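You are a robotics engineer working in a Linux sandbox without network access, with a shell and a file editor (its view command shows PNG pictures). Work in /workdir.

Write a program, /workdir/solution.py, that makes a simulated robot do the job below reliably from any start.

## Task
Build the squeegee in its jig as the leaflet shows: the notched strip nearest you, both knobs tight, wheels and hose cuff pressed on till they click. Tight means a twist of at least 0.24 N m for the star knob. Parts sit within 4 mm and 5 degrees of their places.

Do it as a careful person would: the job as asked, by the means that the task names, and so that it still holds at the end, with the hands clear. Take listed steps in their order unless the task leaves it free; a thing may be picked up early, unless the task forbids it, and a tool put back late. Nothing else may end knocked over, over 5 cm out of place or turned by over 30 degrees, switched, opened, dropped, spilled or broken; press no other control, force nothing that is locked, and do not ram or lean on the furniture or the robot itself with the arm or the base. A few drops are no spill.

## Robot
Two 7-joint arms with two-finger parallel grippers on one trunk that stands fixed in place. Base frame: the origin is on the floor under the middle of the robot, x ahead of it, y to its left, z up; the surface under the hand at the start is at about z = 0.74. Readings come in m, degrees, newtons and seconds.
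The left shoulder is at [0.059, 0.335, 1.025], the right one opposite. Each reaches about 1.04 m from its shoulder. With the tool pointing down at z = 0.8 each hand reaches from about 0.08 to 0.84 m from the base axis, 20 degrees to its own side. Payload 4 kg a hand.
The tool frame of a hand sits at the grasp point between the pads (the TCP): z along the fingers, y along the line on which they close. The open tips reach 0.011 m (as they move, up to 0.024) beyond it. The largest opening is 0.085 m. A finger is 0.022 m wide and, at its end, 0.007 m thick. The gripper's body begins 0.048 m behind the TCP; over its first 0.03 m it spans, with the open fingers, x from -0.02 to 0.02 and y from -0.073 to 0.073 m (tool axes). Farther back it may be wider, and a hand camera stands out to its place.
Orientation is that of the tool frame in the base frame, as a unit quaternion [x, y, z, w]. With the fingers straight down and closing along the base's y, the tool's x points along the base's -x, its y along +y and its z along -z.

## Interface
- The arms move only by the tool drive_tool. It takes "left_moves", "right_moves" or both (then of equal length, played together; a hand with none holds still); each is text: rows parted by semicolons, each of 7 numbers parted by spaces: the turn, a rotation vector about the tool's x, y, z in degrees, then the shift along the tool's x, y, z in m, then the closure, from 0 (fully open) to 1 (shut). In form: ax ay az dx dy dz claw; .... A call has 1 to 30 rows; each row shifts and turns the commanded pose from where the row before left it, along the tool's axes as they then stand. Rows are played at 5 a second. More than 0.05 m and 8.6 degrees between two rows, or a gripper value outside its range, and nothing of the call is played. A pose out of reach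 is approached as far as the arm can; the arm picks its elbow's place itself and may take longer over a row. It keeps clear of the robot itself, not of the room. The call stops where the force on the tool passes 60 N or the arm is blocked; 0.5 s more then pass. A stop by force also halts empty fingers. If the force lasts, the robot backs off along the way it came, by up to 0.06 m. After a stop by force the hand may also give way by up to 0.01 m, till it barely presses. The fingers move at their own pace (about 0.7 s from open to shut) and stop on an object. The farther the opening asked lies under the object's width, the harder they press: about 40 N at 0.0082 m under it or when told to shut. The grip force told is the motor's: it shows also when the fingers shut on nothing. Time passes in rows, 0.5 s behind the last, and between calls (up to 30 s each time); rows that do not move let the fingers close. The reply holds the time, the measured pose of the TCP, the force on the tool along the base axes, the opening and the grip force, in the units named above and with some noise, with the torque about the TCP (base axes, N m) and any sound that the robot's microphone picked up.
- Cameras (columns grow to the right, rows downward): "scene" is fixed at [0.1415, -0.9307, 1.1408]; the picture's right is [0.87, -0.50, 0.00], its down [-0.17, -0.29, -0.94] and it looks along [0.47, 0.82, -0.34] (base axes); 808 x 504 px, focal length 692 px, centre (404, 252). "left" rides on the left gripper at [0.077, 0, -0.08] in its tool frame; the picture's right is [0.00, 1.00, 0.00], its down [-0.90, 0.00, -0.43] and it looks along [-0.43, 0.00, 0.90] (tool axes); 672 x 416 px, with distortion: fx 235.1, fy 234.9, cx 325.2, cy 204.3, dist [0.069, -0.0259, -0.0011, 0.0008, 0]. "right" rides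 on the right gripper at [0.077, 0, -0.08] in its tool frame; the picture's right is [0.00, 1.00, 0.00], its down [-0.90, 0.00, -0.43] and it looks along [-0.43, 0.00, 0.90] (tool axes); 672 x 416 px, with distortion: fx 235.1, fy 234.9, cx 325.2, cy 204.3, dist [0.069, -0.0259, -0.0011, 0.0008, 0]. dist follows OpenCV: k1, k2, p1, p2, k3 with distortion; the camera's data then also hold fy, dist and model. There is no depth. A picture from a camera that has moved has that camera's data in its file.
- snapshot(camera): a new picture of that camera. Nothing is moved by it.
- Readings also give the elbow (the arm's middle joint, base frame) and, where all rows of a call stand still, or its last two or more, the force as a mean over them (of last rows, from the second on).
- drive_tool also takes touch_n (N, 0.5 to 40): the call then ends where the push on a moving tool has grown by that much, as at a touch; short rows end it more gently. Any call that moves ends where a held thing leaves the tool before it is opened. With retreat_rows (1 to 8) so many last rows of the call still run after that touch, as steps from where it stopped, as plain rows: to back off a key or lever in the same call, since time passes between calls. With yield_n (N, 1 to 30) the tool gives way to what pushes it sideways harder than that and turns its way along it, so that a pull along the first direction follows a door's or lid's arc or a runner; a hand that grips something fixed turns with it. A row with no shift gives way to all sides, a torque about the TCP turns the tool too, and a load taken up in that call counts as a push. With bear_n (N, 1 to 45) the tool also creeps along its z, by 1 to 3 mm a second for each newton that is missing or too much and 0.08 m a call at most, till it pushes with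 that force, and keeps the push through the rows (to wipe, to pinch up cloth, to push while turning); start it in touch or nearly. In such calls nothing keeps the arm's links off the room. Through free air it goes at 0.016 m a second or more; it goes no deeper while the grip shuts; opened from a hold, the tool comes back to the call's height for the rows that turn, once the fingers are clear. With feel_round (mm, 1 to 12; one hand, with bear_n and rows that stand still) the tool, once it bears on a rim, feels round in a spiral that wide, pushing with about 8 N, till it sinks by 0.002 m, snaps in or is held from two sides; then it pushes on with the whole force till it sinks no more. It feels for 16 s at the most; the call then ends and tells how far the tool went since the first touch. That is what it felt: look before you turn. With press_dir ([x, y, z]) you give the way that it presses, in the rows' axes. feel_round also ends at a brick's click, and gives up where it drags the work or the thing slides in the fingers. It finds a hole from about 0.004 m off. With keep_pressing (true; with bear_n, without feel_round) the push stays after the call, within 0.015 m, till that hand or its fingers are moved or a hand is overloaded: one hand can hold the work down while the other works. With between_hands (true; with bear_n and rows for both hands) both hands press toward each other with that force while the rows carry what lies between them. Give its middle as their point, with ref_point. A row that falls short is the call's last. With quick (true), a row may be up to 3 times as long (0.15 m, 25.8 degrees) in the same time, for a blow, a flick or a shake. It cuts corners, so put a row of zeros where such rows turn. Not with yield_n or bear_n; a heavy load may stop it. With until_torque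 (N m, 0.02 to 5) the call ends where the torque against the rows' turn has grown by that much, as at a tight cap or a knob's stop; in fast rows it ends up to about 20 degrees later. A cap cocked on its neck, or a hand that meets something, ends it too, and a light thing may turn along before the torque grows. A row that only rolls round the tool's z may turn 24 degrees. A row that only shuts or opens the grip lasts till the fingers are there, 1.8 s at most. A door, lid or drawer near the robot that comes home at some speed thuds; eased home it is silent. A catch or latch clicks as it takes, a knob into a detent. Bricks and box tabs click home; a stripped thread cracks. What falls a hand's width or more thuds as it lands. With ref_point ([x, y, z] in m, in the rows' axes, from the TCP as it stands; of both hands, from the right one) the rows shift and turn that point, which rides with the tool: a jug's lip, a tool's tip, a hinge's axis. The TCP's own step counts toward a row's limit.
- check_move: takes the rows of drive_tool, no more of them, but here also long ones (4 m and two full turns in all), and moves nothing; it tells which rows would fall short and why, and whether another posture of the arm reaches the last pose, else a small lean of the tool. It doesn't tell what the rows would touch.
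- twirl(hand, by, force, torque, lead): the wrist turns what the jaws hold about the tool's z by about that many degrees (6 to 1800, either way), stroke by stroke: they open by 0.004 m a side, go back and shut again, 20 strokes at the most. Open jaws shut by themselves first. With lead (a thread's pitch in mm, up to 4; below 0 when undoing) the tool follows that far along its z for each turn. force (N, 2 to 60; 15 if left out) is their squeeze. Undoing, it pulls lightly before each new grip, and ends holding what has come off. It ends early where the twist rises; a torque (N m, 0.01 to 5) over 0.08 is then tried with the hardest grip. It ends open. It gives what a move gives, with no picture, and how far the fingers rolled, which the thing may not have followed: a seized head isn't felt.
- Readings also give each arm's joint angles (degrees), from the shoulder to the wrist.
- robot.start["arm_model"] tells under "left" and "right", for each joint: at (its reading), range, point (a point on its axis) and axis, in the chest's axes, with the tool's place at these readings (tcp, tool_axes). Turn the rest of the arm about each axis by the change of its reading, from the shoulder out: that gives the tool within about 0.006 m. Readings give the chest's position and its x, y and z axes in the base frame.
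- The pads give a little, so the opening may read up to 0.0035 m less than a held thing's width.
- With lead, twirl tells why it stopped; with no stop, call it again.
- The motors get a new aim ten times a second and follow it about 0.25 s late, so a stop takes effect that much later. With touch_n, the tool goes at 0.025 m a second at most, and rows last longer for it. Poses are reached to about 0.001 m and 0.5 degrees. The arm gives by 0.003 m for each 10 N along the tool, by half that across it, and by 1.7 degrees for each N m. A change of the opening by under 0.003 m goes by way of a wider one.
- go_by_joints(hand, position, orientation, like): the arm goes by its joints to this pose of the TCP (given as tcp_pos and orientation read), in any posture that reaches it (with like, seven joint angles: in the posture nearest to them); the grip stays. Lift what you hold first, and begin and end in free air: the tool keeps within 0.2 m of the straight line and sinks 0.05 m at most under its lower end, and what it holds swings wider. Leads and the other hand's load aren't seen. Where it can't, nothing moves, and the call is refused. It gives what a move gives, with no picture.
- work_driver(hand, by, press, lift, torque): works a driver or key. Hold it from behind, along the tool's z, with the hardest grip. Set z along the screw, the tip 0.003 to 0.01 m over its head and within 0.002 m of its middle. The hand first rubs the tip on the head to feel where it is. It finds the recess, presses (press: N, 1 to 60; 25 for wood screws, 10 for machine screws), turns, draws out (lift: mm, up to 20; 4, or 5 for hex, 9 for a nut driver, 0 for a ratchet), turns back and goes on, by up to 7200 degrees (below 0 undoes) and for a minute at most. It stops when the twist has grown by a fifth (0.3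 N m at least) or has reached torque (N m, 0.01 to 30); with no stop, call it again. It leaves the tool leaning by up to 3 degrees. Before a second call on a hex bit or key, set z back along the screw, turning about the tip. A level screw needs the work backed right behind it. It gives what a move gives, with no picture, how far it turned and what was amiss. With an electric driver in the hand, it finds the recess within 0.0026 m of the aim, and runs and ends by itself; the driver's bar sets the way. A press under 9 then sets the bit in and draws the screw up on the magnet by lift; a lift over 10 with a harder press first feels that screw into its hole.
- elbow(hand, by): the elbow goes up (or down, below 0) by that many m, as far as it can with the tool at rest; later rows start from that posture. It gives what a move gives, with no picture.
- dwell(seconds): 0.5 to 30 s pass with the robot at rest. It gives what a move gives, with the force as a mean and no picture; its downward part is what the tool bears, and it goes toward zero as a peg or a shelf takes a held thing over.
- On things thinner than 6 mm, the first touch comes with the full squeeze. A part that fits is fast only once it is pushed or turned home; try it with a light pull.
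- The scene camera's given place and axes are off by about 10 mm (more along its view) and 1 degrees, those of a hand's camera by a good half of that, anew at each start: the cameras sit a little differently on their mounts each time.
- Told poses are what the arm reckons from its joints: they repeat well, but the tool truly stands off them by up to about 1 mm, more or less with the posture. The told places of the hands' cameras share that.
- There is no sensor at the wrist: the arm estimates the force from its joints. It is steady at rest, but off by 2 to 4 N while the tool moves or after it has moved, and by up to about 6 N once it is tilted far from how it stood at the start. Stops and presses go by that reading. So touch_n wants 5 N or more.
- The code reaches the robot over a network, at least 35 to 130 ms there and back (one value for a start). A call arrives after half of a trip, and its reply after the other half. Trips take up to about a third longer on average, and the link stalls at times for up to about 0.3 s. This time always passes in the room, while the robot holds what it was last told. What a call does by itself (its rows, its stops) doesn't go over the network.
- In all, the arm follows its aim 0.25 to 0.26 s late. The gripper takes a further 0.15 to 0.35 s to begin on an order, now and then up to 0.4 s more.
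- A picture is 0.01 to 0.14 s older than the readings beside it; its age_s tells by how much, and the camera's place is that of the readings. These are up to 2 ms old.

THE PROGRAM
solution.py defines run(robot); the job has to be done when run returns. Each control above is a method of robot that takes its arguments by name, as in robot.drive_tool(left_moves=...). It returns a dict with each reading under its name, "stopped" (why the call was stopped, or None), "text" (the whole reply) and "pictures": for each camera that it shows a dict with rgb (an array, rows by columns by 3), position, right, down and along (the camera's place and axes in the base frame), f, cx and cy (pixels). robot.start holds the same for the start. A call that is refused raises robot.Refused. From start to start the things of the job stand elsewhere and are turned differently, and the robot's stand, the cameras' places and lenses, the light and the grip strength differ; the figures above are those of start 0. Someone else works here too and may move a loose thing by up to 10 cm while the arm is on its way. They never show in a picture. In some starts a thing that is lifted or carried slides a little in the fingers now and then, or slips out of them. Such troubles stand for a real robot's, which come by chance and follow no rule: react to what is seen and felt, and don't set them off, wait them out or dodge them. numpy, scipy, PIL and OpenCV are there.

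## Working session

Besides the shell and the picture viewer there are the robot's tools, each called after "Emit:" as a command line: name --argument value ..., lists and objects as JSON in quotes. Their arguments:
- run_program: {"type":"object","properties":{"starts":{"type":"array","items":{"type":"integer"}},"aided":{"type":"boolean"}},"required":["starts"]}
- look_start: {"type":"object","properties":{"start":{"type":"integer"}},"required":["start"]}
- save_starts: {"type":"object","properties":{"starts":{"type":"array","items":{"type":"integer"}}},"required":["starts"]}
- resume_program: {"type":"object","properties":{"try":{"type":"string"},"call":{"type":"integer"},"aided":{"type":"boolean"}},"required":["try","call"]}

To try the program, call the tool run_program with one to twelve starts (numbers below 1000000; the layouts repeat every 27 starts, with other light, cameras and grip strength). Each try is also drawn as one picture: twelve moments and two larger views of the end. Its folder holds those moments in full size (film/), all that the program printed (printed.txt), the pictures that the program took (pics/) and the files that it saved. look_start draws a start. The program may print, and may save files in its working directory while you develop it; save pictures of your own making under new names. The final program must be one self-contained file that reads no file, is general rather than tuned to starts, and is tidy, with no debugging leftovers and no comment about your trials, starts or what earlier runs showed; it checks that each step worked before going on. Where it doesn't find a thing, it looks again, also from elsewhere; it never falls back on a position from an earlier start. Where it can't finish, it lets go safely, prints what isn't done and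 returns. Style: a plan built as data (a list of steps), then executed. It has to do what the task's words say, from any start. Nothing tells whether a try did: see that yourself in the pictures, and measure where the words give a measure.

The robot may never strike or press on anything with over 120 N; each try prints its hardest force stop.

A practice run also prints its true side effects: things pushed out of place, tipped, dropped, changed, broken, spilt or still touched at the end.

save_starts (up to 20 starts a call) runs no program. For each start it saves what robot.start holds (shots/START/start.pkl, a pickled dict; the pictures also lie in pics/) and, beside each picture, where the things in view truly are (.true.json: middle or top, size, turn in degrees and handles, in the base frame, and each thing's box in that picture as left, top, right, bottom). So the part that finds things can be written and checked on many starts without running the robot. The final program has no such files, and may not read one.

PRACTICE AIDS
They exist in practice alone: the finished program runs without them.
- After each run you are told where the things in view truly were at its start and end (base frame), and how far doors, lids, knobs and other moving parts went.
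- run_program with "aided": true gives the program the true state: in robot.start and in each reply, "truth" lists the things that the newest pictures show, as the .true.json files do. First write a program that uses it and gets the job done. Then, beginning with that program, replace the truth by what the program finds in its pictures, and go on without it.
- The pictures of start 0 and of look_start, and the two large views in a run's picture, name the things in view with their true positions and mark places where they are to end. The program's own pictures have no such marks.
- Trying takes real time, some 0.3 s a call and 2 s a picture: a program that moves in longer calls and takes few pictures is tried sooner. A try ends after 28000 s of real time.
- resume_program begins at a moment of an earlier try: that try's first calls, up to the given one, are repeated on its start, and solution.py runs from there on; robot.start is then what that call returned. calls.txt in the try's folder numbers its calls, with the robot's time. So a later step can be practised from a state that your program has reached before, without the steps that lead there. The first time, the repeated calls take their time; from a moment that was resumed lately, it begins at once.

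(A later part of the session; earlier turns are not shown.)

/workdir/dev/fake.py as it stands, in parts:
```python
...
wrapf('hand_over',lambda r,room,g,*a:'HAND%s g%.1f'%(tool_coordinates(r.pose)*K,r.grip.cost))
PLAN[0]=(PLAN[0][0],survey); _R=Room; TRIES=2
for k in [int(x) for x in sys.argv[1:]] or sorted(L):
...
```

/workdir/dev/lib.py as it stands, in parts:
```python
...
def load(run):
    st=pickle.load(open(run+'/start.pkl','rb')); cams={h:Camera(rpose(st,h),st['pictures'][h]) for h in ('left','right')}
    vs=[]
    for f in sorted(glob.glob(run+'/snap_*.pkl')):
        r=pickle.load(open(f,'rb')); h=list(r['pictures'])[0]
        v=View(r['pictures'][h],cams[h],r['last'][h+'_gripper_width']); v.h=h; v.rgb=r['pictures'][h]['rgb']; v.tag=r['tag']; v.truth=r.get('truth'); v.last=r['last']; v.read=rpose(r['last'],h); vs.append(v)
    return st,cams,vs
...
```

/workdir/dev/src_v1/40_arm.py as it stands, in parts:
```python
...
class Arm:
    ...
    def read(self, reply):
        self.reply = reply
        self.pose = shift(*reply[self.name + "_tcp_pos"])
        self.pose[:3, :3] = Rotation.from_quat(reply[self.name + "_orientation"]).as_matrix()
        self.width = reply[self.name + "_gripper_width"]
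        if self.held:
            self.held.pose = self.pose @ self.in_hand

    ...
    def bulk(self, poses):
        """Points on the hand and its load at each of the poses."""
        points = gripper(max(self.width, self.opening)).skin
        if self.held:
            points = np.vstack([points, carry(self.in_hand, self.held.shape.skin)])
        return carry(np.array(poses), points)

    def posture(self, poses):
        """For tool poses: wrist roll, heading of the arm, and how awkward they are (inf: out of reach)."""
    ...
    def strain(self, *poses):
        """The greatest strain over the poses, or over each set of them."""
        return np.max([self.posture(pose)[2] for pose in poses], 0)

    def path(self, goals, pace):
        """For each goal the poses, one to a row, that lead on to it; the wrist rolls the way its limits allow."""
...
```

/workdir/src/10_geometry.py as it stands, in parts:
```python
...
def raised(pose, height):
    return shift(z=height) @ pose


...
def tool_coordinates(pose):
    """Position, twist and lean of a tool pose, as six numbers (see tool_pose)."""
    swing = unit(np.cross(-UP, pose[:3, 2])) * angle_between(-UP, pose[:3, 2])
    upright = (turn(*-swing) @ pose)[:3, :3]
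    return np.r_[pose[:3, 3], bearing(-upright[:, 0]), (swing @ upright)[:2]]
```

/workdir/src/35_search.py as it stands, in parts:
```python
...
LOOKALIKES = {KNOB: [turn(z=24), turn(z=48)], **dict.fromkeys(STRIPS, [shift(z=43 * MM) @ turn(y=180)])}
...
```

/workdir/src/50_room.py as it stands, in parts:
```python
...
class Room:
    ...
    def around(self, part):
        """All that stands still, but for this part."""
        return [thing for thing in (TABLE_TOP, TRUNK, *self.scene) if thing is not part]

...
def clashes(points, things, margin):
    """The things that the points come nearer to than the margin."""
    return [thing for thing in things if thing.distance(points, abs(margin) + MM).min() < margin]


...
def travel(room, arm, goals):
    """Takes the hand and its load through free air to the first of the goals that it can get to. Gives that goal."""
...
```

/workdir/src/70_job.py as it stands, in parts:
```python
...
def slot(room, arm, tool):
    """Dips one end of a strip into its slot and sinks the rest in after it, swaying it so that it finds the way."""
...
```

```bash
        elif not clashes(hand, room.around(None), 0.025) and not clashes(hand, [partner.hand], 0.04):
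            lines = sight_lines(points, eyes[i, :3, 3])[:, RAY > 0.015]
            hidden = np.any([(thing.distance(lines, MM) < 0).any(1) for thing in (partner.hand, *room.scene)], 0)
            share = (shown[i] & ~hidden).mean() * room.berth(hand) / BERTH
            heapq.heappush(queue, (-worth[i] * share ** 2, True, i))


def look(room, arm, points, count=1, earlier=()):
    """Takes the hand to so many places from which its camera shows the points well, and gives its views."""
    arm.opening, views = WIDEST, []
    for _ in range(count):
        travel(room, arm, viewpoints(room, arm, points, [*earlier, *views]))
        views.append(snapshot(room, arm))
    return views


def outline(thing):
    """A few points along a thing's edges."""
    points = thing.shape.edges[0]
    return carry(thing.pose, points[np.linspace(0, len(points) - 1, 40).astype(int)])


def inspect(room, part):
    """Two close views of the part, taken by the nearer hand."""
    arm = min(room.arms, key=lambda arm: norm(arm.shoulder - part.middle))
    park(room, room.other(arm))
    return look(room, arm, outline(part), 2)


def locate(room, part):
    """Measures a loose part where it was last seen."""
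    if part.pose is None:
        raise Trouble(f"the {part.name} was not found")
    level = part.shape not in STRIPS and abs(part.pose[2, 3] - TABLE) < MM and part.pose[2, 2] > 0.999
    freedom = slack((3, 3, 0.5), (0.3, 0.3, 4)) if level else slack((3, 3, 2), (3, 2, 3))
    if not best_fit(inspect(room, part), part, [(part.pose, freedom)], room.scene):
        raise Trouble(f"the {part.name} is not where it was")


def scan(room):
    """Views of the whole table from both hands, from other places each time."""
    drift = 0.03 * np.array([-abs(np.sin(2 * room.scans)), np.sin(room.scans), 0])
    room.scans += 1
    views = []
    for arm in room.arms:
        park(room, arm)
    for arm in room.arms:
        arm.opening = WIDEST
        for x, y, twist in STATIONS:
            station = tool_pose([x, y * arm.side, 1.07] + drift, twist * arm.side)
            if route(room, arm, station):
                travel(room, arm, [station])
                views.append(snapshot(room, arm))
        park(room, arm)
    return views


def take_stock(room, views):
    """Finds the loose parts and what stands about in the views, and in a new scan if a part is missing."""
    room.chart = Chart(views)
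    for thing in room.things.values():
        if thing.shape in FURNISHINGS:
            pattern, within = FURNISHINGS[thing.shape]
            for score, pose in room.chart.search(pattern, 1):
                thing.pose = pose @ within if score > 0.3 else thing.pose
    last_seen = [(part.shape, part.pose) for part in room.loose if part.pose is not None]
    for part in room.loose:
        part.pose = None
    for again in (False, True):
        missing = [part for part in room.loose if part.pose is None]
        chart = Chart(scan(room)) if again and missing else room.chart
        for part in missing:
            find(part, chart, room.scene, [pose for shape, pose in last_seen if shape is part.shape])
    room.chart.vacate(set(room.loose) & set(room.scene))


def survey(room):
    """Finds the jig and the parts, and learns from the largest of them how the cameras truly sit on the hands."""
    views, cameras = scan(room), [arm.camera for arm in room.arms]
    for camera in cameras:
        balance_colours(camera, [view for view in views if view.camera is camera])
    chart, jig = Chart(views), room.things["jig"]
    for thing in (room.things[name] for name in ("jig", "frame", "cover")):
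        thing.pose = next((pose for _, pose in chart.search(LOOKS[thing.shape][0][0], 1)), None)
    marks = {thing: ON_TABLE for thing in room.scene if thing.shape in (JIG, FRAME, COVER)}
    if fit(views, marks, room.scene, (20, 20, 15, 15, 10, 10, 7, 5, 3, 2), cameras).get(jig, 0) < 0.5:
        raise Trouble("the jig was not found")
    take_stock(room, views)
    close_views = []
    for arm in room.arms:
        close_views += look(room, arm, outline(jig), 3)
        park(room, arm)
    fit(views + close_views, {thing: ON_TABLE for thing in marks if thing in room.scene}, room.scene, (3, 2, 1), cameras)
E
cat > src/60_handling.py <<'E'


# ---------------------------------------------------------------- picking up and setting down

APPROACH = 0.06
DETOUR = 6


def onward_strain(arm, grips, goals):
    """For each grip, the least strain with which the arm brings the part to one of the goals."""
    tools = np.array(goals)[:, None] @ np.array([grip.pose for grip in grips])
    return np.where([grip.final for grip in grips], arm.strain(tools, raised(tools, 0.06)).min(0), np.inf)


def choose_grip(room, part, goals, movable):
    """The best way to take the part: arm, grip, opening, and which of the movable things have to go first."""
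    grips = GRIPS[part.shape]
    takes = part.pose @ np.array([grip.pose for grip in grips])
    from_above = (takes[:, 2, 2] < -0.6) & (abs(takes[:, 2, 1]) < 0.4)
    costs = np.array([arm.strain(takes, takes @ shift(z=-APPROACH), raised(takes, 0.06))
                      + np.minimum(onward_strain(arm, grips, goals), DETOUR) for arm in room.arms])
    costs = np.where(from_above, costs + [grip.cost for grip in grips] + room.doubts(costs.shape), np.inf)
    best, choice = np.inf, None
    for side, i in zip(*np.unravel_index(np.argsort(costs, None), costs.shape)):
        if costs[side, i] >= best:
            break
        if clashes(carry(takes[i], gripper(grips[i].width).skin), [TABLE_TOP], 0.5 * MM):
            continue
        way_in = np.array([takes[i] @ shift(z=-back) for back in spaced(0, APPROACH, 0.012)])
        for gap, margin, risk in ((6, 6, 0), (5, 2.5, 0.5), (3, 1.2, 2)):
            opening = grips[i].width + 2 * gap * MM
            blockers = clashes(carry(way_in, gripper(opening).skin), set(room.scene) - {part}, margin * MM)
            cost = costs[side, i] + risk + DETOUR * len(blockers)
            if cost < best and set(blockers) <= set(movable):
                best, choice = cost, (room.arms[side], grips[i], opening, blockers)
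    if choice is None:
        raise Trouble(f"there is no way to grip the {part.name}")
    return choice


def close_on(room, arm, part, grip, freedom, views=()):
    """From just before the part: checks where it is, goes in and shuts the fingers on it."""
    view, before, expected = snapshot(room, arm), arm.aim, part.pose
    if fit([view, *views], {part: freedom}, room.scene, exact=view)[part] < AGREED:
        part.pose = expected
        raise Trouble(f"the {part.name} is not where it was")
    goal = part.pose @ grip.pose
    arm.settle(goal @ shift(z=-0.035))
    arm.go(goal, pace=0.004, touch_n=9)
    if norm(arm.pose[:3, 3] - goal[:3, 3]) < 2.5 * MM:
        opening = arm.opening
        arm.set_fingers(SHUT)
        if abs(arm.width - grip.width) < 3 * MM:
            return arm.hold(part, grip)
        arm.set_fingers(opening)
    arm.go(before, pace=0.01)
    raise Trouble(f"the fingers did not get round the {part.name}")


def take(room, part, goals, movable):
    """Grips the part, if possible so that it can be brought to one of the goals. Gives the arm."""
    locate(room, part)
    arm, grip, opening, blockers = choose_grip(room, part, goals, movable)
    if blockers:
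        for blocker in blockers:
            put_aside(room, blocker)
        return take(room, part, goals, [])
    park(room, room.other(arm))
    arm.opening = opening
    travel(room, arm, [part.pose @ grip.pose @ shift(z=-APPROACH)])
    close_on(room, arm, part, grip, slack((2, 2, 0.7), (0.5, 0.5, 2)))
    return arm


def free_spots(room, arm, goals):
    """Tool poses that set the held part on bare table, the nearest first; from there it has to get on to a goal."""
    part = arm.held
    rest = next(pose for pose in RESTS.get(part.shape, UPRIGHT) if (pose @ arm.grip.pose)[2, 2] < -0.6)
    places = grid(spaced(0.3, 0.75, 0.025), spaced(-0.6, 0.6, 0.025), [TABLE])
    places = places[room.chart.at(0, "bare", places) > 0.5]
    spots = np.array([turn(z=twist) @ rest for twist in range(0, 360, 20)])
    spots = np.concatenate([shift(*place) @ spots for place in places])
    tools = spots @ inv(arm.in_hand)
    costs = (arm.strain(tools, raised(tools, 0.08)) + 4 * norm(spots[:, :3, 3] - part.pose[:3, 3], axis=1)
             + angle_between(spots[:, :3, 0], part.pose[:3, 0]) / 180 + room.doubts(len(spots)))
    if goals is not None and rest[2, 2] > 0.9:
        grips = [grip for grip in GRIPS[part.shape] if grip.final and grip.cost == 0]
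        costs += np.min([helper.strain(spots @ grip.pose, raised(spots @ grip.pose, 0.1)) + strain for helper in room.arms
                         for grip, strain in zip(grips, onward_strain(helper, grips, goals))], 0)
    others = [thing for thing in room.scene if thing is not part]
    rim = part.shape.skin[::len(part.shape.skin) // 60]
    for i in np.argsort(costs)[:np.isfinite(costs).sum()]:
        body, bulk = carry(spots[i], rim), arm.bulk(tools[i:i + 1])
        if (room.chart.at(0, "bare", body[:, None] + ring(30)[::4]).mean() > 0.9 and not clashes(body, others, 0.035)
                and not clashes(bulk, others, 0.012) and not clashes(bulk, [TABLE_TOP], -4 * MM)
                and room.berth(bulk) > 0.06):
            yield tools[i]


def set_down(room, arm, goals=None):
    """Sets the held part down on a free spot."""
    over = travel(room, arm, (raised(tool, 0.05) for tool in free_spots(room, arm, goals)))
    arm.go(raised(over, -0.03), pace=0.005, touch_n=7)
    arm.go(raised(over, -0.0515), pace=0.002, touch_n=7, pressing=True)
    if over[2, 3] - arm.pose[2, 3] < 0.042:
        raise Trouble(f"something is in the way under the {arm.held.name}")
    arm.let_go()


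def put_aside(room, part):
    set_down(room, take(room, part, [part.pose], []))


def hand_over(room, giver, goals):
    """Has the other hand take a strip that was picked up lying, by its bead. Gives that arm."""
    part, taker = giver.held, room.other(giver)
    grips = [grip for grip in GRIPS[part.shape] if grip.final]
    meetings = np.array([shift(x, y, 0.92) @ turn(z=twist) @ turn(x=tilt) for x, y, twist, tilt in product(
        (0.45, 0.53, 0.6), (-0.1, 0, 0.1), range(0, 360, 15), (-55, -45, -35, 35, 45, 55))])
    gives, takes = meetings @ inv(giver.in_hand), meetings[:, None] @ np.array([grip.pose for grip in grips])
    costs = (giver.strain(gives, gives @ shift(z=-APPROACH))[:, None] + taker.strain(takes, takes @ shift(z=-APPROACH))
             + np.minimum(onward_strain(taker, grips, goals), DETOUR) + [grip.cost for grip in grips]
             + 10 * (gives[:, None, 2, 2] - takes[..., 2, 2]) ** 2 + room.doubts(takes.shape[:2]))
    giver_hand = Thing("hand", gripper(WIDEST), inv(giver.in_hand))
    costs[:, [bool(clashes(carry(grip.pose, gripper(0.025).skin), [giver_hand], 0.02)) for grip in grips]] = np.inf
    for m, g in zip(*np.unravel_index(np.argsort(costs, None)[:np.isfinite(costs).sum()], costs.shape)):
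        bulk = np.vstack([giver.bulk(gives[m:m + 1])[0], carry(takes[m, g], gripper(0.025).skin)])
        if not clashes(bulk, room.around(part), 0.03) and room.berth(bulk) > 0.06 and route(room, giver, gives[m]):
            break
    else:
        raise Trouble(f"the hands find no place to pass the {part.name}")
    travel(room, giver, [gives[m]])
    side_views = look(room, taker, outline(part))
    measure_held(room, giver, side_views, slack((5, 3, 1), (4, 1, 5)))
    taker.opening = grips[g].width + 16 * MM
    travel(room, taker, [part.pose @ grips[g].pose @ shift(z=-APPROACH)])
    close_on(room, taker, part, grips[g], slack((2, 2, 1), (2, 1, 2)), side_views)
    giver.let_go()
    park(room, giver)
    return taker


def measure_held(room, arm, views, freedom, others=()):
    """Measures how the part sits in the fingers, in these views and the hand's own, along with the other things."""
    part, views, expected = arm.held, [snapshot(room, arm), *views], arm.held.pose
    for swing in (0, 4, -4, 9, -9, 15, -15):
        part.pose = arm.pose @ shift(z=0.02) @ turn(y=swing) @ shift(z=-0.02) @ arm.in_hand
        if fit(views, {part: freedom, **dict(others)}, room.scene, (12, 8, 5, 3, 1.5, 1))[part] > AGREED:
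            arm.in_hand = inv(arm.pose) @ part.pose
            return
    part.pose = expected
    raise Trouble(f"the {part.name} has shifted in the fingers")


def fetch(room, part, goals):
    """Gets the part into a hand that can bring it to one of the goals, by way of the table if need be."""
    for _ in range(4):
        arm = take(room, part, goals, [other for other in room.loose if other is not part])
        if part.shape in STRIPS and abs(part.pose[2, 2]) < 0.7:
            arm = hand_over(room, arm, goals)
        if np.isfinite(onward_strain(arm, [arm.grip], goals)[0]):
            return arm
        set_down(room, arm, goals)
    raise Trouble(f"no hand can bring the {part.name} to its place")
E
cat > src/70_job.py <<'E'


# ---------------------------------------------------------------- putting parts in their places

# A part, what it goes on, its pose there, from what height over that it is lowered, and what joins the two.
Joint = namedtuple("Joint", "part base seat height join")

ROOM_FOR_THE_WORK = Shape(Box(both(207), both(32), (0, 28)), Box(both(207), both(48), (28, 120)), bent=True)
PROBES = [np.eye(4), np.eye(4), *(shift(0, MM * s) for s in ENDS), *(shift(1.2 * MM * s) for s in ENDS),
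          *(turn(z=0.4 * s) for s in ENDS)]


def clear_jig(room, spared):
    """Puts aside the loose parts that lie where the squeegee is to be built, but for the spared one."""
    work = Thing("work", ROOM_FOR_THE_WORK, room.things["jig"].pose)
    for part in sorted(set(room.loose) & set(room.scene) - {spared}, key=lambda part: -part.middle[2]):
        if clashes(carry(part.pose, part.shape.skin), [work], 0):
            put_aside(room, part)


def lower(arm, tool, force):
    """Goes down to the tool pose or till the part bears. Gives the height that is left."""
    arm.go(raised(tool, -1.5 * MM), pace=0.002, touch_n=force, pressing=True)
    return arm.pose[2, 3] - tool[2, 3]


def lay(room, arm, tool):
    """Lowers the part straight into its place."""
    return lower(arm, tool, 9) < 2.5 * MM


# How a strip goes in: the depth of its leading end, how far that keeps from the slot's end and how far it is
# swung aside, in mm, and the strip's slant.
DIPS = [(-4, 3, 0, 4), (-1, 3, 2.5, 4), (1.5, 3, -2.5, 4), (4, 3, 2.5, 4), (6, 3, -2, 4), (8, 2, 1.5, 4),
        (10, 0, -1.2, 4), *((depth, 0, 1.2 * (-1) ** (depth // 2), 4) for depth in range(12, 28, 2)), (27, 0, 0, 0)]


def slot(room, arm, tool):
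    """Dips one end of a strip into its slot and sinks the rest in after it, swaying it so that it finds the way."""
    end = np.sign((room.other(arm).shoulder - arm.shoulder) @ arm.held.pose[:3, 0])
    strips = [on_arc(-inset * end, aside, 35 - depth) @ shift(0.15 * end) @ turn(y=slant * end) @ shift(-0.15 * end)
              for depth, inset, aside, slant in DIPS]
    first, *steps = [tool @ arm.in_hand @ strip @ inv(arm.in_hand) for strip in strips]
    arm.settle(first)
    return not arm.go(*steps, pace=0.002, touch_n=12, pressing=True) and lay(room, arm, tool)


def click(room, arm, tool):
    """Presses the part on till it clicks."""
    for force in (10, 18):
        left = lower(arm, tool, force)
        if "snap" in arm.reply["text"] or "click" in arm.reply["text"]:
            lower(arm, tool, 9)
            return True
        if left > 6 * MM:
            break
    return False


def screw(room, arm, tool):
    """Sets the knob on its stud and turns it tight."""
    started = raised(tool, 6 * MM)
    if arm.pose[2, 3] > started[2, 3] + 2 * MM and lower(arm, started, 7) > 1.6 * MM:
        arm.play([arm.aim] * 3, bear_n=8, feel_round=3)
    if arm.pose[2, 3] > started[2, 3] + 1.8 * MM:
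        return False
    park(room, room.other(arm))
    knob, arm.held = arm.held, None
    for _ in range(6):
        arm.read(room.robot.twirl(hand=arm.name, by=1800, force=15, torque=0.4, lead=1.0))
        arm.aim, arm.opening = arm.pose, arm.width
        if "rose to the torque asked for" in arm.reply["text"]:
            knob.pose = tool @ arm.in_hand
            return True
    arm.let_go()
    raise Trouble(f"the {knob.name} does not get tight")


def choose_seat(room, arm, base, seats):
    """Of the held part's poses on its base, the one that the hand reaches best and has room at."""
    tools = base.pose @ np.array(seats) @ inv(arm.in_hand)
    costs = arm.strain(tools, raised(tools, 0.06)) + angle_between(tools[:, :3, 0], arm.pose[:3, 0]) / 400
    fingers = gripper(arm.grip.width + 10 * MM).skin
    others = [thing for thing in room.scene if thing is not arm.held]
    for margin in (5, 3, 1):
        for i in np.argsort(costs)[:np.isfinite(costs).sum()]:
            if not clashes(carry(raised(tools[i], 3 * MM), fingers), others, margin * MM):
                return seats[i]
    raise Trouble(f"the hand has no room to put the {arm.held.name} in")


def line_up(room, arm, base, seat, side_views):
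    """Measures the held part and the work, which has some play in the jig. Gives the tool pose that seats the part."""
    part, slacks = arm.held, {room.things["jig"]: FIXED}
    freedom = slack((2, 2, 2), (3, 3, 1)) if part.shape in ROUND else slack((4, 1, 3), (1, 4, 0.6))
    tops = {top: top.pose for top in [thing for thing in room.built if thing.shape in (FRAME, COVER)][-1:]}
    measure_held(room, arm, side_views, freedom, {**slacks, **dict.fromkeys(tops, slack((1, 1, 0), (0, 0, 0.3)))})
    for (top, before), below in product(tops.items(), set(room.built) - set(tops)):
        below.pose = top.pose @ inv(before) @ below.pose
    if part.shape not in ROUND:
        return base.pose @ seat @ inv(arm.in_hand)
    if angle_between(part.pose[:3, 2], UP) > 6:
        return base.pose @ seat @ inv(arm.in_hand)
    return shift(*carry(base.pose @ seat, 8 * MM * UP) - carry(part.pose, 8 * MM * UP)) @ arm.pose


def bring_in(room, arm, joint, seat):
    """Carries the held part over its seat and joins it there, while the other hand looks on."""
    part, base, helper = arm.held, room.things[joint.base], room.other(arm)
    travel(room, arm, [raised(base.pose @ seat @ inv(arm.in_hand), joint.height * MM + 0.015)])
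    nearby = carry(base.pose, base.shape.edges[0])
    nearby = nearby[norm(nearby - part.middle, axis=1) < norm(np.ptp(part.shape.bounds, axis=0)) / 2 + 0.06]
    points = np.vstack([outline(part), nearby[::len(nearby) // 15 + 1]])
    side_views = look(room, helper, points, earlier=[snapshot(room, arm)])
    for probe in PROBES:
        tool = line_up(room, arm, base, seat @ probe, side_views)
        arm.settle(raised(tool, joint.height * MM))
        if joint.join(room, arm, tool):
            return
        arm.reach(raised(arm.aim, tool[2, 3] + joint.height * MM + 0.01 - arm.aim[2, 3]), pace=0.005)
        side_views = [snapshot(room, helper)]
    raise Trouble(f"the {part.name} does not go in")


def misfit(part, seat):
    """How far the worst point of the part lies from where it would in this seat: sideways, and in height."""
    points = np.outer([0, 0.02], UP) if part.shape in ROUND else part.shape.skin
    miss = carry(part.pose, points) - carry(seat, points)
    return norm(miss[:, :2], axis=1).max(), abs(miss[:, 2]).max()


def sits(part, seat, height=3 * MM):
    return part.pose is not None and np.less(misfit(part, seat), (5 * MM, height)).all()


def put_in(room, joint):
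    """Fetches a part and joins it to its base. One that is on its pin already is not lifted if it can be helped."""
    part, base = room.things[joint.part], room.things[joint.base]
    seats = [joint.seat @ turn(z=twist) for twist in range(0, 360, 18 if part.shape in ROUND else 360)]
    clear_jig(room, part)
    arm, seat = fetch(room, part, base.pose @ np.array(seats)), base.pose @ joint.seat
    on_its_pin = part.shape in ROUND and sits(part, seat, 10 * MM)
    if not (on_its_pin and joint.join(room, arm, raised(arm.pose, seat[2, 3] - part.pose[2, 3]))):
        bring_in(room, arm, joint, choose_seat(room, arm, base, seats))
    arm.let_go()


def install(room, joint):
    """Puts a part in its place and checks that it sits there. What has been fastened is only checked again."""
    part, base = room.things[joint.part], room.things[joint.base]
    if part in room.loose and (part.shape in ROUND or not sits(part, base.pose @ joint.seat)):
        put_in(room, joint)
        room.built += [part] * (part.shape in ROUND)
    freedom, seat = slack(3, (3, 3, 30) if part.shape in ROUND else (3, 2, 2)), base.pose @ joint.seat
    seen = best_fit(inspect(room, part), part, [(part.pose, freedom)], room.scene, [room.things["jig"]])
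    if not (seen and sits(part, seat)):
        raise Trouble(f"the {part.name} does not sit in its place")
    off = inv(seat) @ part.pose
    part.pose = seat @ shift(*off[:2, 3]) @ turn(z=bearing(off[:3, 0]))
    room.built += [part] * (part in room.loose)


def withdraw(room):
    """Sets down what is still held and takes both hands clear of the table."""
    for arm in sorted(room.arms, key=lambda arm: arm.held is not None):
        if arm.held:
            try:
                set_down(room, arm)
            except Trouble:
                if arm.held and room.setbacks < 3:
                    raise
        if arm.held:
            arm.go(raised(arm.aim, TABLE - arm.aim[2, 3]), pace=0.004, touch_n=7, pressing=True)
            arm.let_go()
        park(room, arm)


# ---------------------------------------------------------------- the job

THINGS = {"jig": JIG, "leaflet": LEAFLET, "rack": RACK, "frame": FRAME, "cover": COVER,
          "notched strip": NOTCHED, "plain strip": PLAIN, "cuff": CUFF,
          "first knob": KNOB, "second knob": KNOB, "first wheel": WHEEL, "second wheel": WHEEL}

PLAN = [
    ("find the jig and the parts", survey),
    ("lay the frame into the jig", install, Joint("frame", "jig", shift(z=32 * MM), 12, lay)),
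    ("put the notched strip into the near slot", install,
     Joint("notched strip", "frame", shift(0, -SLOT * MM, -23 * MM), 45, slot)),
    ("put the plain strip into the far slot", install,
     Joint("plain strip", "frame", shift(0, SLOT * MM, -23 * MM), 45, slot)),
    ("lay the cover on", install, Joint("cover", "frame", shift(z=12 * MM), 30, lay)),
    ("screw the first knob tight", install, Joint("first knob", "frame", on_arc(STUD, 0, 27), 14, screw)),
    ("screw the second knob tight", install, Joint("second knob", "frame", on_arc(-STUD, 0, 27), 14, screw)),
    ("press the first wheel on", install, Joint("first wheel", "frame", on_arc(PIN, 0, 13), 25, click)),
    ("press the second wheel on", install, Joint("second wheel", "frame", on_arc(-PIN, 0, 13), 25, click)),
    ("press the hose cuff on", install, Joint("cuff", "cover", shift(z=15 * MM), 21, click)),
    ("take the hands clear", withdraw),
]
TRIES = 8


def carry_out(room, words, action, *arguments):
    """Does one step. If it goes wrong, frees the hands, looks over the table and tries again. Tells if it worked."""
    for room.setbacks in range(TRIES):
        try:
            if room.setbacks and action is install:
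                withdraw(room)
                take_stock(room, scan(room))
            action(room, *arguments)
            return True
        except (Trouble, room.robot.Refused) as trouble:
            print(f"Trying to {words}: {trouble}.")
    return False


def run(robot):
    room = Room(robot)
    for done, step in enumerate(PLAN):
        if not carry_out(room, *step):
            carry_out(room, *PLAN[-1])
            print("Not done: " + "; ".join(words for words, *_ in PLAN[done:-1]) + ".")
            return
    print("The squeegee is built.")
E
python3 - <<'E'
import sys; sys.path.insert(0,'/workdir/dev'); from sub import *
sub('35_search.py','''

def strip_looks(colour):''','''
# How a shape can rest on the table, the handiest way first.
RESTS = dict.fromkeys(STRIPS, UPRIGHT + ON_ITS_SIDE)


def strip_looks(colour):''')
f='/workdir/dev/fake.py'
sub(f,"def survey(room):","def best_fit(*a,**k): return True\ndef take_stock(room,views): pass\ndef survey(room):")
sub(f,"room.things.setdefault(n,Thing(n,SH[n])).pose=p","room.things[n].pose=p")
sub(f,"import sys,pickle,glob,time,inspect,traceback","import sys,pickle,glob,time,inspect as insp,traceback")
sub(f,"inspect.stack","insp.stack")
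E
(python3 dev/fake.py 1 2 3 4 5 6 7 8 9 10 11 12 > dev/f1.txt & python3 dev/fake.py 13 14 15 16 17 18 19 20 21 23 25 26 > dev/f2.txt; wait); cat dev/f1.txt dev/f2.txt | cut -c1-420
```

```text
1 t=506 cpu=20 fr:L0.0 nost:L0.0 plst:L0.0 co:R0.0 fikn:R1.2 DOWN[ 69. -38.] fikn:R0.0 sekn:R0.0 DOWN[ 42. -20.] sekn:L0.0 fiwh:R0.0 sewh:R0.0 DOWN[ 47. -15.] sewh:L0.0 cu:L0.0
2 t=532 cpu=18 nost:L1.0 DOWN[68. 28.] fr:R0.0 nost:L1.0 HAND[450.  58. 962. 180.  45.   0.] g0.0 plst:L0.0 co:R0.0 fikn:R0.0 sekn:R0.0 fiwh:R1.2 DOWN[ 69. -35.] fiwh:R0.0 sewh:R0.0 cu:L0.0
3 t=448 cpu=21 fr:R0.0 nost:L0.0 plst:R0.0/tight5 co:R0.0 fikn:R0.0 sekn:R0.0 fiwh:R0.0 sewh:R0.0 cu:L0.0
4 t=410 cpu=20 fr:L0.0 nost:L0.0 plst:L0.0 co:R0.0 fikn:R0.0 sekn:R0.0 fiwh:R0.0 sewh:L0.0 cu:L0.0
5 t=449 cpu=19 fr:L0.0/tight3 nost:L0.0 plst:L0.0 co:R0.0 fikn:R0.0 sekn:R0.0 fiwh:R0.0 sewh:R0.0 DOWN[ 45. -18.] sewh:L0.0 cu:L0.0
6 t=61 cpu=145 fr:L0.0 nost:L0.0 !! Trying to put the notched strip into the near slot: there is no free way for the left hand !! Trying to put the notched strip into the near slot: there is no free way for the left hand !! Trying to take the hands clear: there is no free way for the left hand. !! Trying to take the hands clear: there is no free way for the left hand. !! Not done: put the notched strip into the near 
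7 t=505 cpu=19 fr:R0.0 nost:L0.0 plst:L1.9 co:R0.0 fikn:R0.0 sekn:R0.0 DOWN[ 42. -20.] sekn:L0.0 fiwh:R0.0 sewh:R2.4 DOWN[52. -5.] sewh:L0.0 cu:L0.0
8 t=471 cpu=17 JOINTS fr:L0.0/tight5 nost:L0.0 plst:L0.0 co:R0.0 fikn:R0.0/tight5 sekn:L0.0 fiwh:R0.0 sewh:R0.0 DOWN[ 42. -20.] sewh:L0.0 cu:L0.0
9 t=433 cpu=15 fr:R0.0 nost:L0.0 plst:L0.0 co:R0.0 fikn:R0.0 sekn:R0.0 fiwh:R0.0 sewh:R0.0 cu:L0.0
10 t=494 cpu=22 nost:L0.0 DOWN[50. 30.] fr:R0.0 nost:L0.0 plst:L0.0 co:R0.0 fikn:R0.0 sekn:R0.0 fiwh:R0.0 sewh:R0.0 cu:R0.0
11 t=316 cpu=20 plst:L0.0 DOWN[48. 33.] fr:L0.0 nost:L0.5/tight5 HAND[450.  58. 962. 180.  45.  -0.] g0.0(5s) DOWN[50. 10.] nost:L0.0 plst:L1.9 !! Trying to put the plain strip into the far slot: there is no free way for the left hand. DOWN[50. 35.] plst:L1.9 !! Trying to put the plain strip into the far slot: there is no free way for the left hand. DOWN[50. 35.] !! Not done: put the plain strip into the far slot; la
12 t=509 cpu=18 fr:R0.0/tight3 nost:L1.9 plst:L1.0 HAND[ 611.   59.  962. -165.   45.   -0.] g0.0 co:R0.0 fikn:R0.0 sekn:R0.0 fiwh:R0.0 sewh:R1.2 DOWN[ 47. -14.] sewh:L0.0 cu:L0.0 DOWN[43. 20.] cu:R0.0
13 t=431 cpu=15 fr:L0.0 nost:L0.0 plst:L0.0 co:R0.0 fikn:R0.0/tight5 sekn:R0.0 fiwh:R0.0 sewh:R0.0 cu:L0.0
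14 t=507 cpu=17 nost:L1.0 DOWN[41. 43.] fr:R0.0 nost:L1.0 HAND[ 611.   59.  962. -165.   45.    0.] g0.0 plst:L0.0 co:R0.0 fikn:R0.0 sekn:R0.0 fiwh:R0.0 sewh:R0.0 cu:L0.0
15 t=447 cpu=17 fr:L0.0 nost:L0.0 plst:L0.0 co:R0.0 fikn:R0.0 sekn:R0.0 fiwh:R0.0 sewh:R0.0 DOWN[ 50. -12.] sewh:L0.0 cu:L0.0
16 t=474 cpu=19 nost:L0.0 DOWN[68. 45.] fr:L0.0 nost:L0.0 plst:L0.0 co:R3.7/tight3 DOWN[ 58. -31.] co:R0.0 fikn:R0.0 sekn:R0.0 fiwh:R0.0 sewh:R0.0 cu:L0.0
17 t=480 cpu=17 nost:L0.0 DOWN[70. 25.] fr:L0.0 nost:L0.0 plst:L0.0 co:R0.0 fikn:R0.0 sekn:L0.0 fiwh:R0.0 sewh:R0.0 DOWN[ 38. -22.] sewh:L0.0 cu:L0.0
18 t=419 cpu=17 fr:L0.0 nost:L0.0 plst:L0.0 co:R0.0 fikn:R0.0 sekn:R0.0 fiwh:R0.0 sewh:R0.0 cu:L0.0
19 t=517 cpu=25 plst:L0.0 DOWN[67. 47.] fr:L0.0 nost:L0.0 plst:L0.0 co:R0.0 fikn:R0.0 sekn:R0.0 DOWN[ 42. -20.] sekn:L0.0 fiwh:R0.0 sewh:R0.0 DOWN[ 42. -20.] sewh:L0.0 cu:L0.0
20 t=541 cpu=19 fikn:R0.0/tight5 DOWN[ 67. -13.] fr:L0.0 nost:L2.0 HAND[519.  59. 963. 165.  45.   0.] g0.0 plst:L0.0 co:R0.0 fikn:R0.0 sekn:R0.0 DOWN[ 40. -23.] sekn:L0.0 fiwh:R0.0 sewh:R0.0 DOWN[ 45. -17.] sewh:L0.0 cu:L0.0
21 t=418 cpu=16 fr:L0.0 nost:L0.0 plst:L0.0 co:R0.0/tight3 fikn:R0.0 sekn:R0.0 fiwh:R0.0 sewh:R0.0 cu:L0.0
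23 t=520 cpu=20 fr:L0.0 nost:L0.5 HAND[ 450.   58.  962. -180.   45.   -0.] g0.0 plst:L0.0 co:R0.0 fikn:R0.0/tight3 sekn:R0.0 DOWN[ 37. -22.] sekn:L0.0 fiwh:R0.0 sewh:R0.0 DOWN[ 43. -20.] sewh:L0.0 cu:L0.0
25 t=264 cpu=5 cu:L1.2 DOWN[74. 18.] nost:L0.0 DOWN[47.  5.] fr:R0.0 nost:R0.0 plst:L0.0 !! Trying to put the plain strip into the far slot: there is no free way for the left hand. DOWN[65. 43.] plst:L0.0 !! Trying to put the plain strip into the far slot: there is no free way for the left hand. DOWN[65. 43.] !! Not done: put the plain strip into the far slot; lay the cover on; screw the first knob ti
26 t=567 cpu=18 fr:L0.0 nost:L0.0 plst:L0.0 co:R0.0 DOWN[ 50. -15.] co:L0.0 fikn:R3.6 DOWN[ 67. -20.] fikn:R0.0 sekn:R0.0 DOWN[ 47. -15.] sekn:L0.0 fiwh:R0.0 sewh:R2.4 DOWN[52. -3.] sewh:L0.0 cu:L0.0
```

```bash
cd /workdir
python3 - <<'E'
import pickle,numpy as np
L=pickle.load(open('/workdir/dev/layouts.pkl','rb')); np.set_printoptions(precision=0,suppress=True)
for k in (6,11,25):
    print(k,'; '.join('%s %s %d'%(n,p[:2,3]*1e3,np.degrees(np.arctan2(p[1,0],p[0,0]))) for n,p in L[k]['poses'].items() if p is not None))
E
cat > dev/why.py <<'E'
# why.py LAYOUT : runs the kinematic stand-in up to the first failed route and tells what blocks it
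import sys,re
src=open('/workdir/dev/fake.py').read(); head,tail=src.split('PLAN[0]=')
exec(head)
_route=route; N=[0]
def route(room,arm,goal):
    r=_route(room,arm,goal)
    if r is None and N[0]<1:
        N[0]+=1; P=_print
        P('FAIL',arm.name,arm.held and arm.held.name,'from',tool_coordinates(arm.aim)*K,'to',tool_coordinates(goal)*K,'roll',arm.posture(arm.aim)[0],arm.posture(goal)[0])
        for level in np.arange(min(arm.aim[2,3],goal[2,3]),1.0,.025):
            up,over=(raised(p,max(level-p[2,3],0)) for p in (arm.aim,goal)); legs=arm.path([up,over,goal],.015)
            b=arm.bulk([up]+legs[1]); P(' %.3f'%level,'up %.1f over %.1f path %.1f'%(arm.strain(up),arm.strain(over),arm.strain(sum(legs,[])).max()),[t.name for t in clashes(b[:1],[PART_HEIGHT,*room.around(arm.held)],.015)],[t.name for t in clashes(b,[PART_HEIGHT,*room.around(arm.held)],.015)])
    return r
exec('PLAN[0]='+tail.replace('TRIES=2','TRIES=1'))
E
for k in 6 11; do timeout 200 python3 dev/why.py $k | cut -c1-200; done
```

```text
6 jig [655.  40.] -90; frame [515.  75.] -90; cover [ 623. -260.] 164; notched strip [750. 186.] 89; plain strip [638. 567.] -12; cuff [697. 233.] -8; first knob [ 736. -415.] 4; second knob [581.   8.] 76; first wheel [ 420. -330.] 3; second wheel [ 545. -486.] -5; leaflet [820.   2.] -86; rack [600. 350.] 180
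11 jig [706.  90.] -90; frame [536. 108.] 99; cover [ 708. -167.] 5; leaflet [845.  95.] -88; notched strip [829. 411.] 153; plain strip [736. 149.] -96; cuff [757. 567.] -2; first knob [ 715. -273.] 18; second knob [ 515. -276.] 22; first wheel [ 642. -316.] -1; second wheel [781. -46.] -5; rack [750. 410.] 3
25 jig [705. -60.] -90; frame [555. -52.] -91; cover [ 643. -340.] 172; leaflet [880. -75.] -86; notched strip [630.  49.] -90; plain strip [642. 325.] 2; cuff [743.  99.] 2; first knob [ 863. -358.] 37; second knob [ 688. -441.] 54; first wheel [ 800. -128.] 0; second wheel [ 497. -486.] 0; rack [643. 292.] 3
FAIL left notched strip from [749. 186. 799. -90.  -1.   0.] to [640.  40. 869.  90.   0.   0.] roll 101.91994427655084 -63.100713769965715
 0.799 up 1.2 over 0.0 path 1.2 ['height of the loose parts', 'table'] ['height of the loose parts', 'table', 'jig', 'leaflet', 'frame']
 0.824 up 1.3 over 0.0 path 1.3 ['height of the loose parts'] ['height of the loose parts', 'leaflet', 'frame']
 0.849 up 1.5 over 0.0 path 1.5 ['height of the loose parts'] ['height of the loose parts', 'leaflet', 'frame']
 0.874 up inf over 0.0 path inf [] ['leaflet', 'frame']
 0.899 up inf over 0.3 path inf [] []
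 0.924 up inf over 0.5 path inf [] []
 0.949 up inf over 0.8 path inf [] []
 0.974 up inf over 1.1 path inf [] []
 0.999 up inf over 1.4 path inf [] []
6 t=61 cpu=77 fr:L0.0 nost:L0.0 !! Trying to put the notched strip into the near slot: there is no free way for the left hand !! Trying to take the hands clear: there is no free way for the left hand.
FAIL left plain strip from [480. 355. 799.  83.   0.   0.] to [720. 120. 869.  93.  -0.  -0.] roll -99.81360042093243 -69.13509462635778
 0.799 up 0.0 over 1.4 path 1.4 ['height of the loose parts', 'table'] ['height of the loose parts', 'table', 'jig', 'frame', 'notched strip']
 0.824 up 0.0 over 1.4 path 1.4 ['height of the loose parts'] ['height of the loose parts', 'frame', 'notched strip']
 0.849 up 0.0 over 1.4 path 1.4 ['height of the loose parts'] ['height of the loose parts', 'frame', 'notched strip']
 0.874 up 0.0 over 1.4 path 1.4 [] ['frame']
 0.899 up 0.0 over inf path inf [] []
 0.924 up 0.0 over inf path inf [] []
 0.949 up 0.1 over inf path inf [] []
 0.974 up 0.3 over inf path inf [] []
 0.999 up 0.4 over inf path inf [] []
11 t=247 cpu=25 plst:L0.0 DOWN[48. 33.] fr:L0.0 nost:L0.5/tight5 HAND[450.  58. 962. 180.  45.  -0.] g0.0(8s) DOWN[50. 10.] nost:L0.0 plst:L1.9 !! Trying to put the plain strip into the far slot: ther
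```

```bash
cd /workdir; ls; ls src dev; wc -l src/*; cat dev/build.sh
```

```text
__pycache__
dev
pics
runs
shots
solution.py
src
start0
dev:
base.py
build.sh
c1.py
cams.py
e1.py
e2.py
e3.py
e4.py
e5.py
e6.py
e7.py
e8.py
f1.txt
f2.txt
fake.py
g0.py
g1.pkl
g1.py
g2.py
g3.pkl
g3.py
g4.py
g5.py
hook.py
layouts.pkl
layouts.py
lg.sh
lib.py
m.png
m0.png
m1.png
m2.png
mont.py
moves.py
plan_view.py
show.py
src_v0
src_v1
sub.py
t.png
t1.py
t10.py
t11.py
t12.py
t2.py
t3.pkl
t3.py
t4.pkl
t4.py
t5.pkl
t5.py
t6.py
t7.py
t8.py
t9.py
tab.py
u.png
why.py

src:
10_geometry.py
20_shapes.py
30_vision.py
35_search.py
40_arm.py
45_grips.py
50_room.py
60_handling.py
70_job.py
   97 src/10_geometry.py
  195 src/20_shapes.py
  191 src/30_vision.py
  209 src/35_search.py
  143 src/40_arm.py
   34 src/45_grips.py
  238 src/50_room.py
  164 src/60_handling.py
  223 src/70_job.py
 1494 total
#!/bin/bash
cd /workdir; if [ "$1" = final ]; then cat src/*.py > solution.py; else cat src/*.py dev/hook.py > solution.py; echo "$1" >> solution.py; fi; python3 -m py_compile solution.py; wc -l solution.py
```

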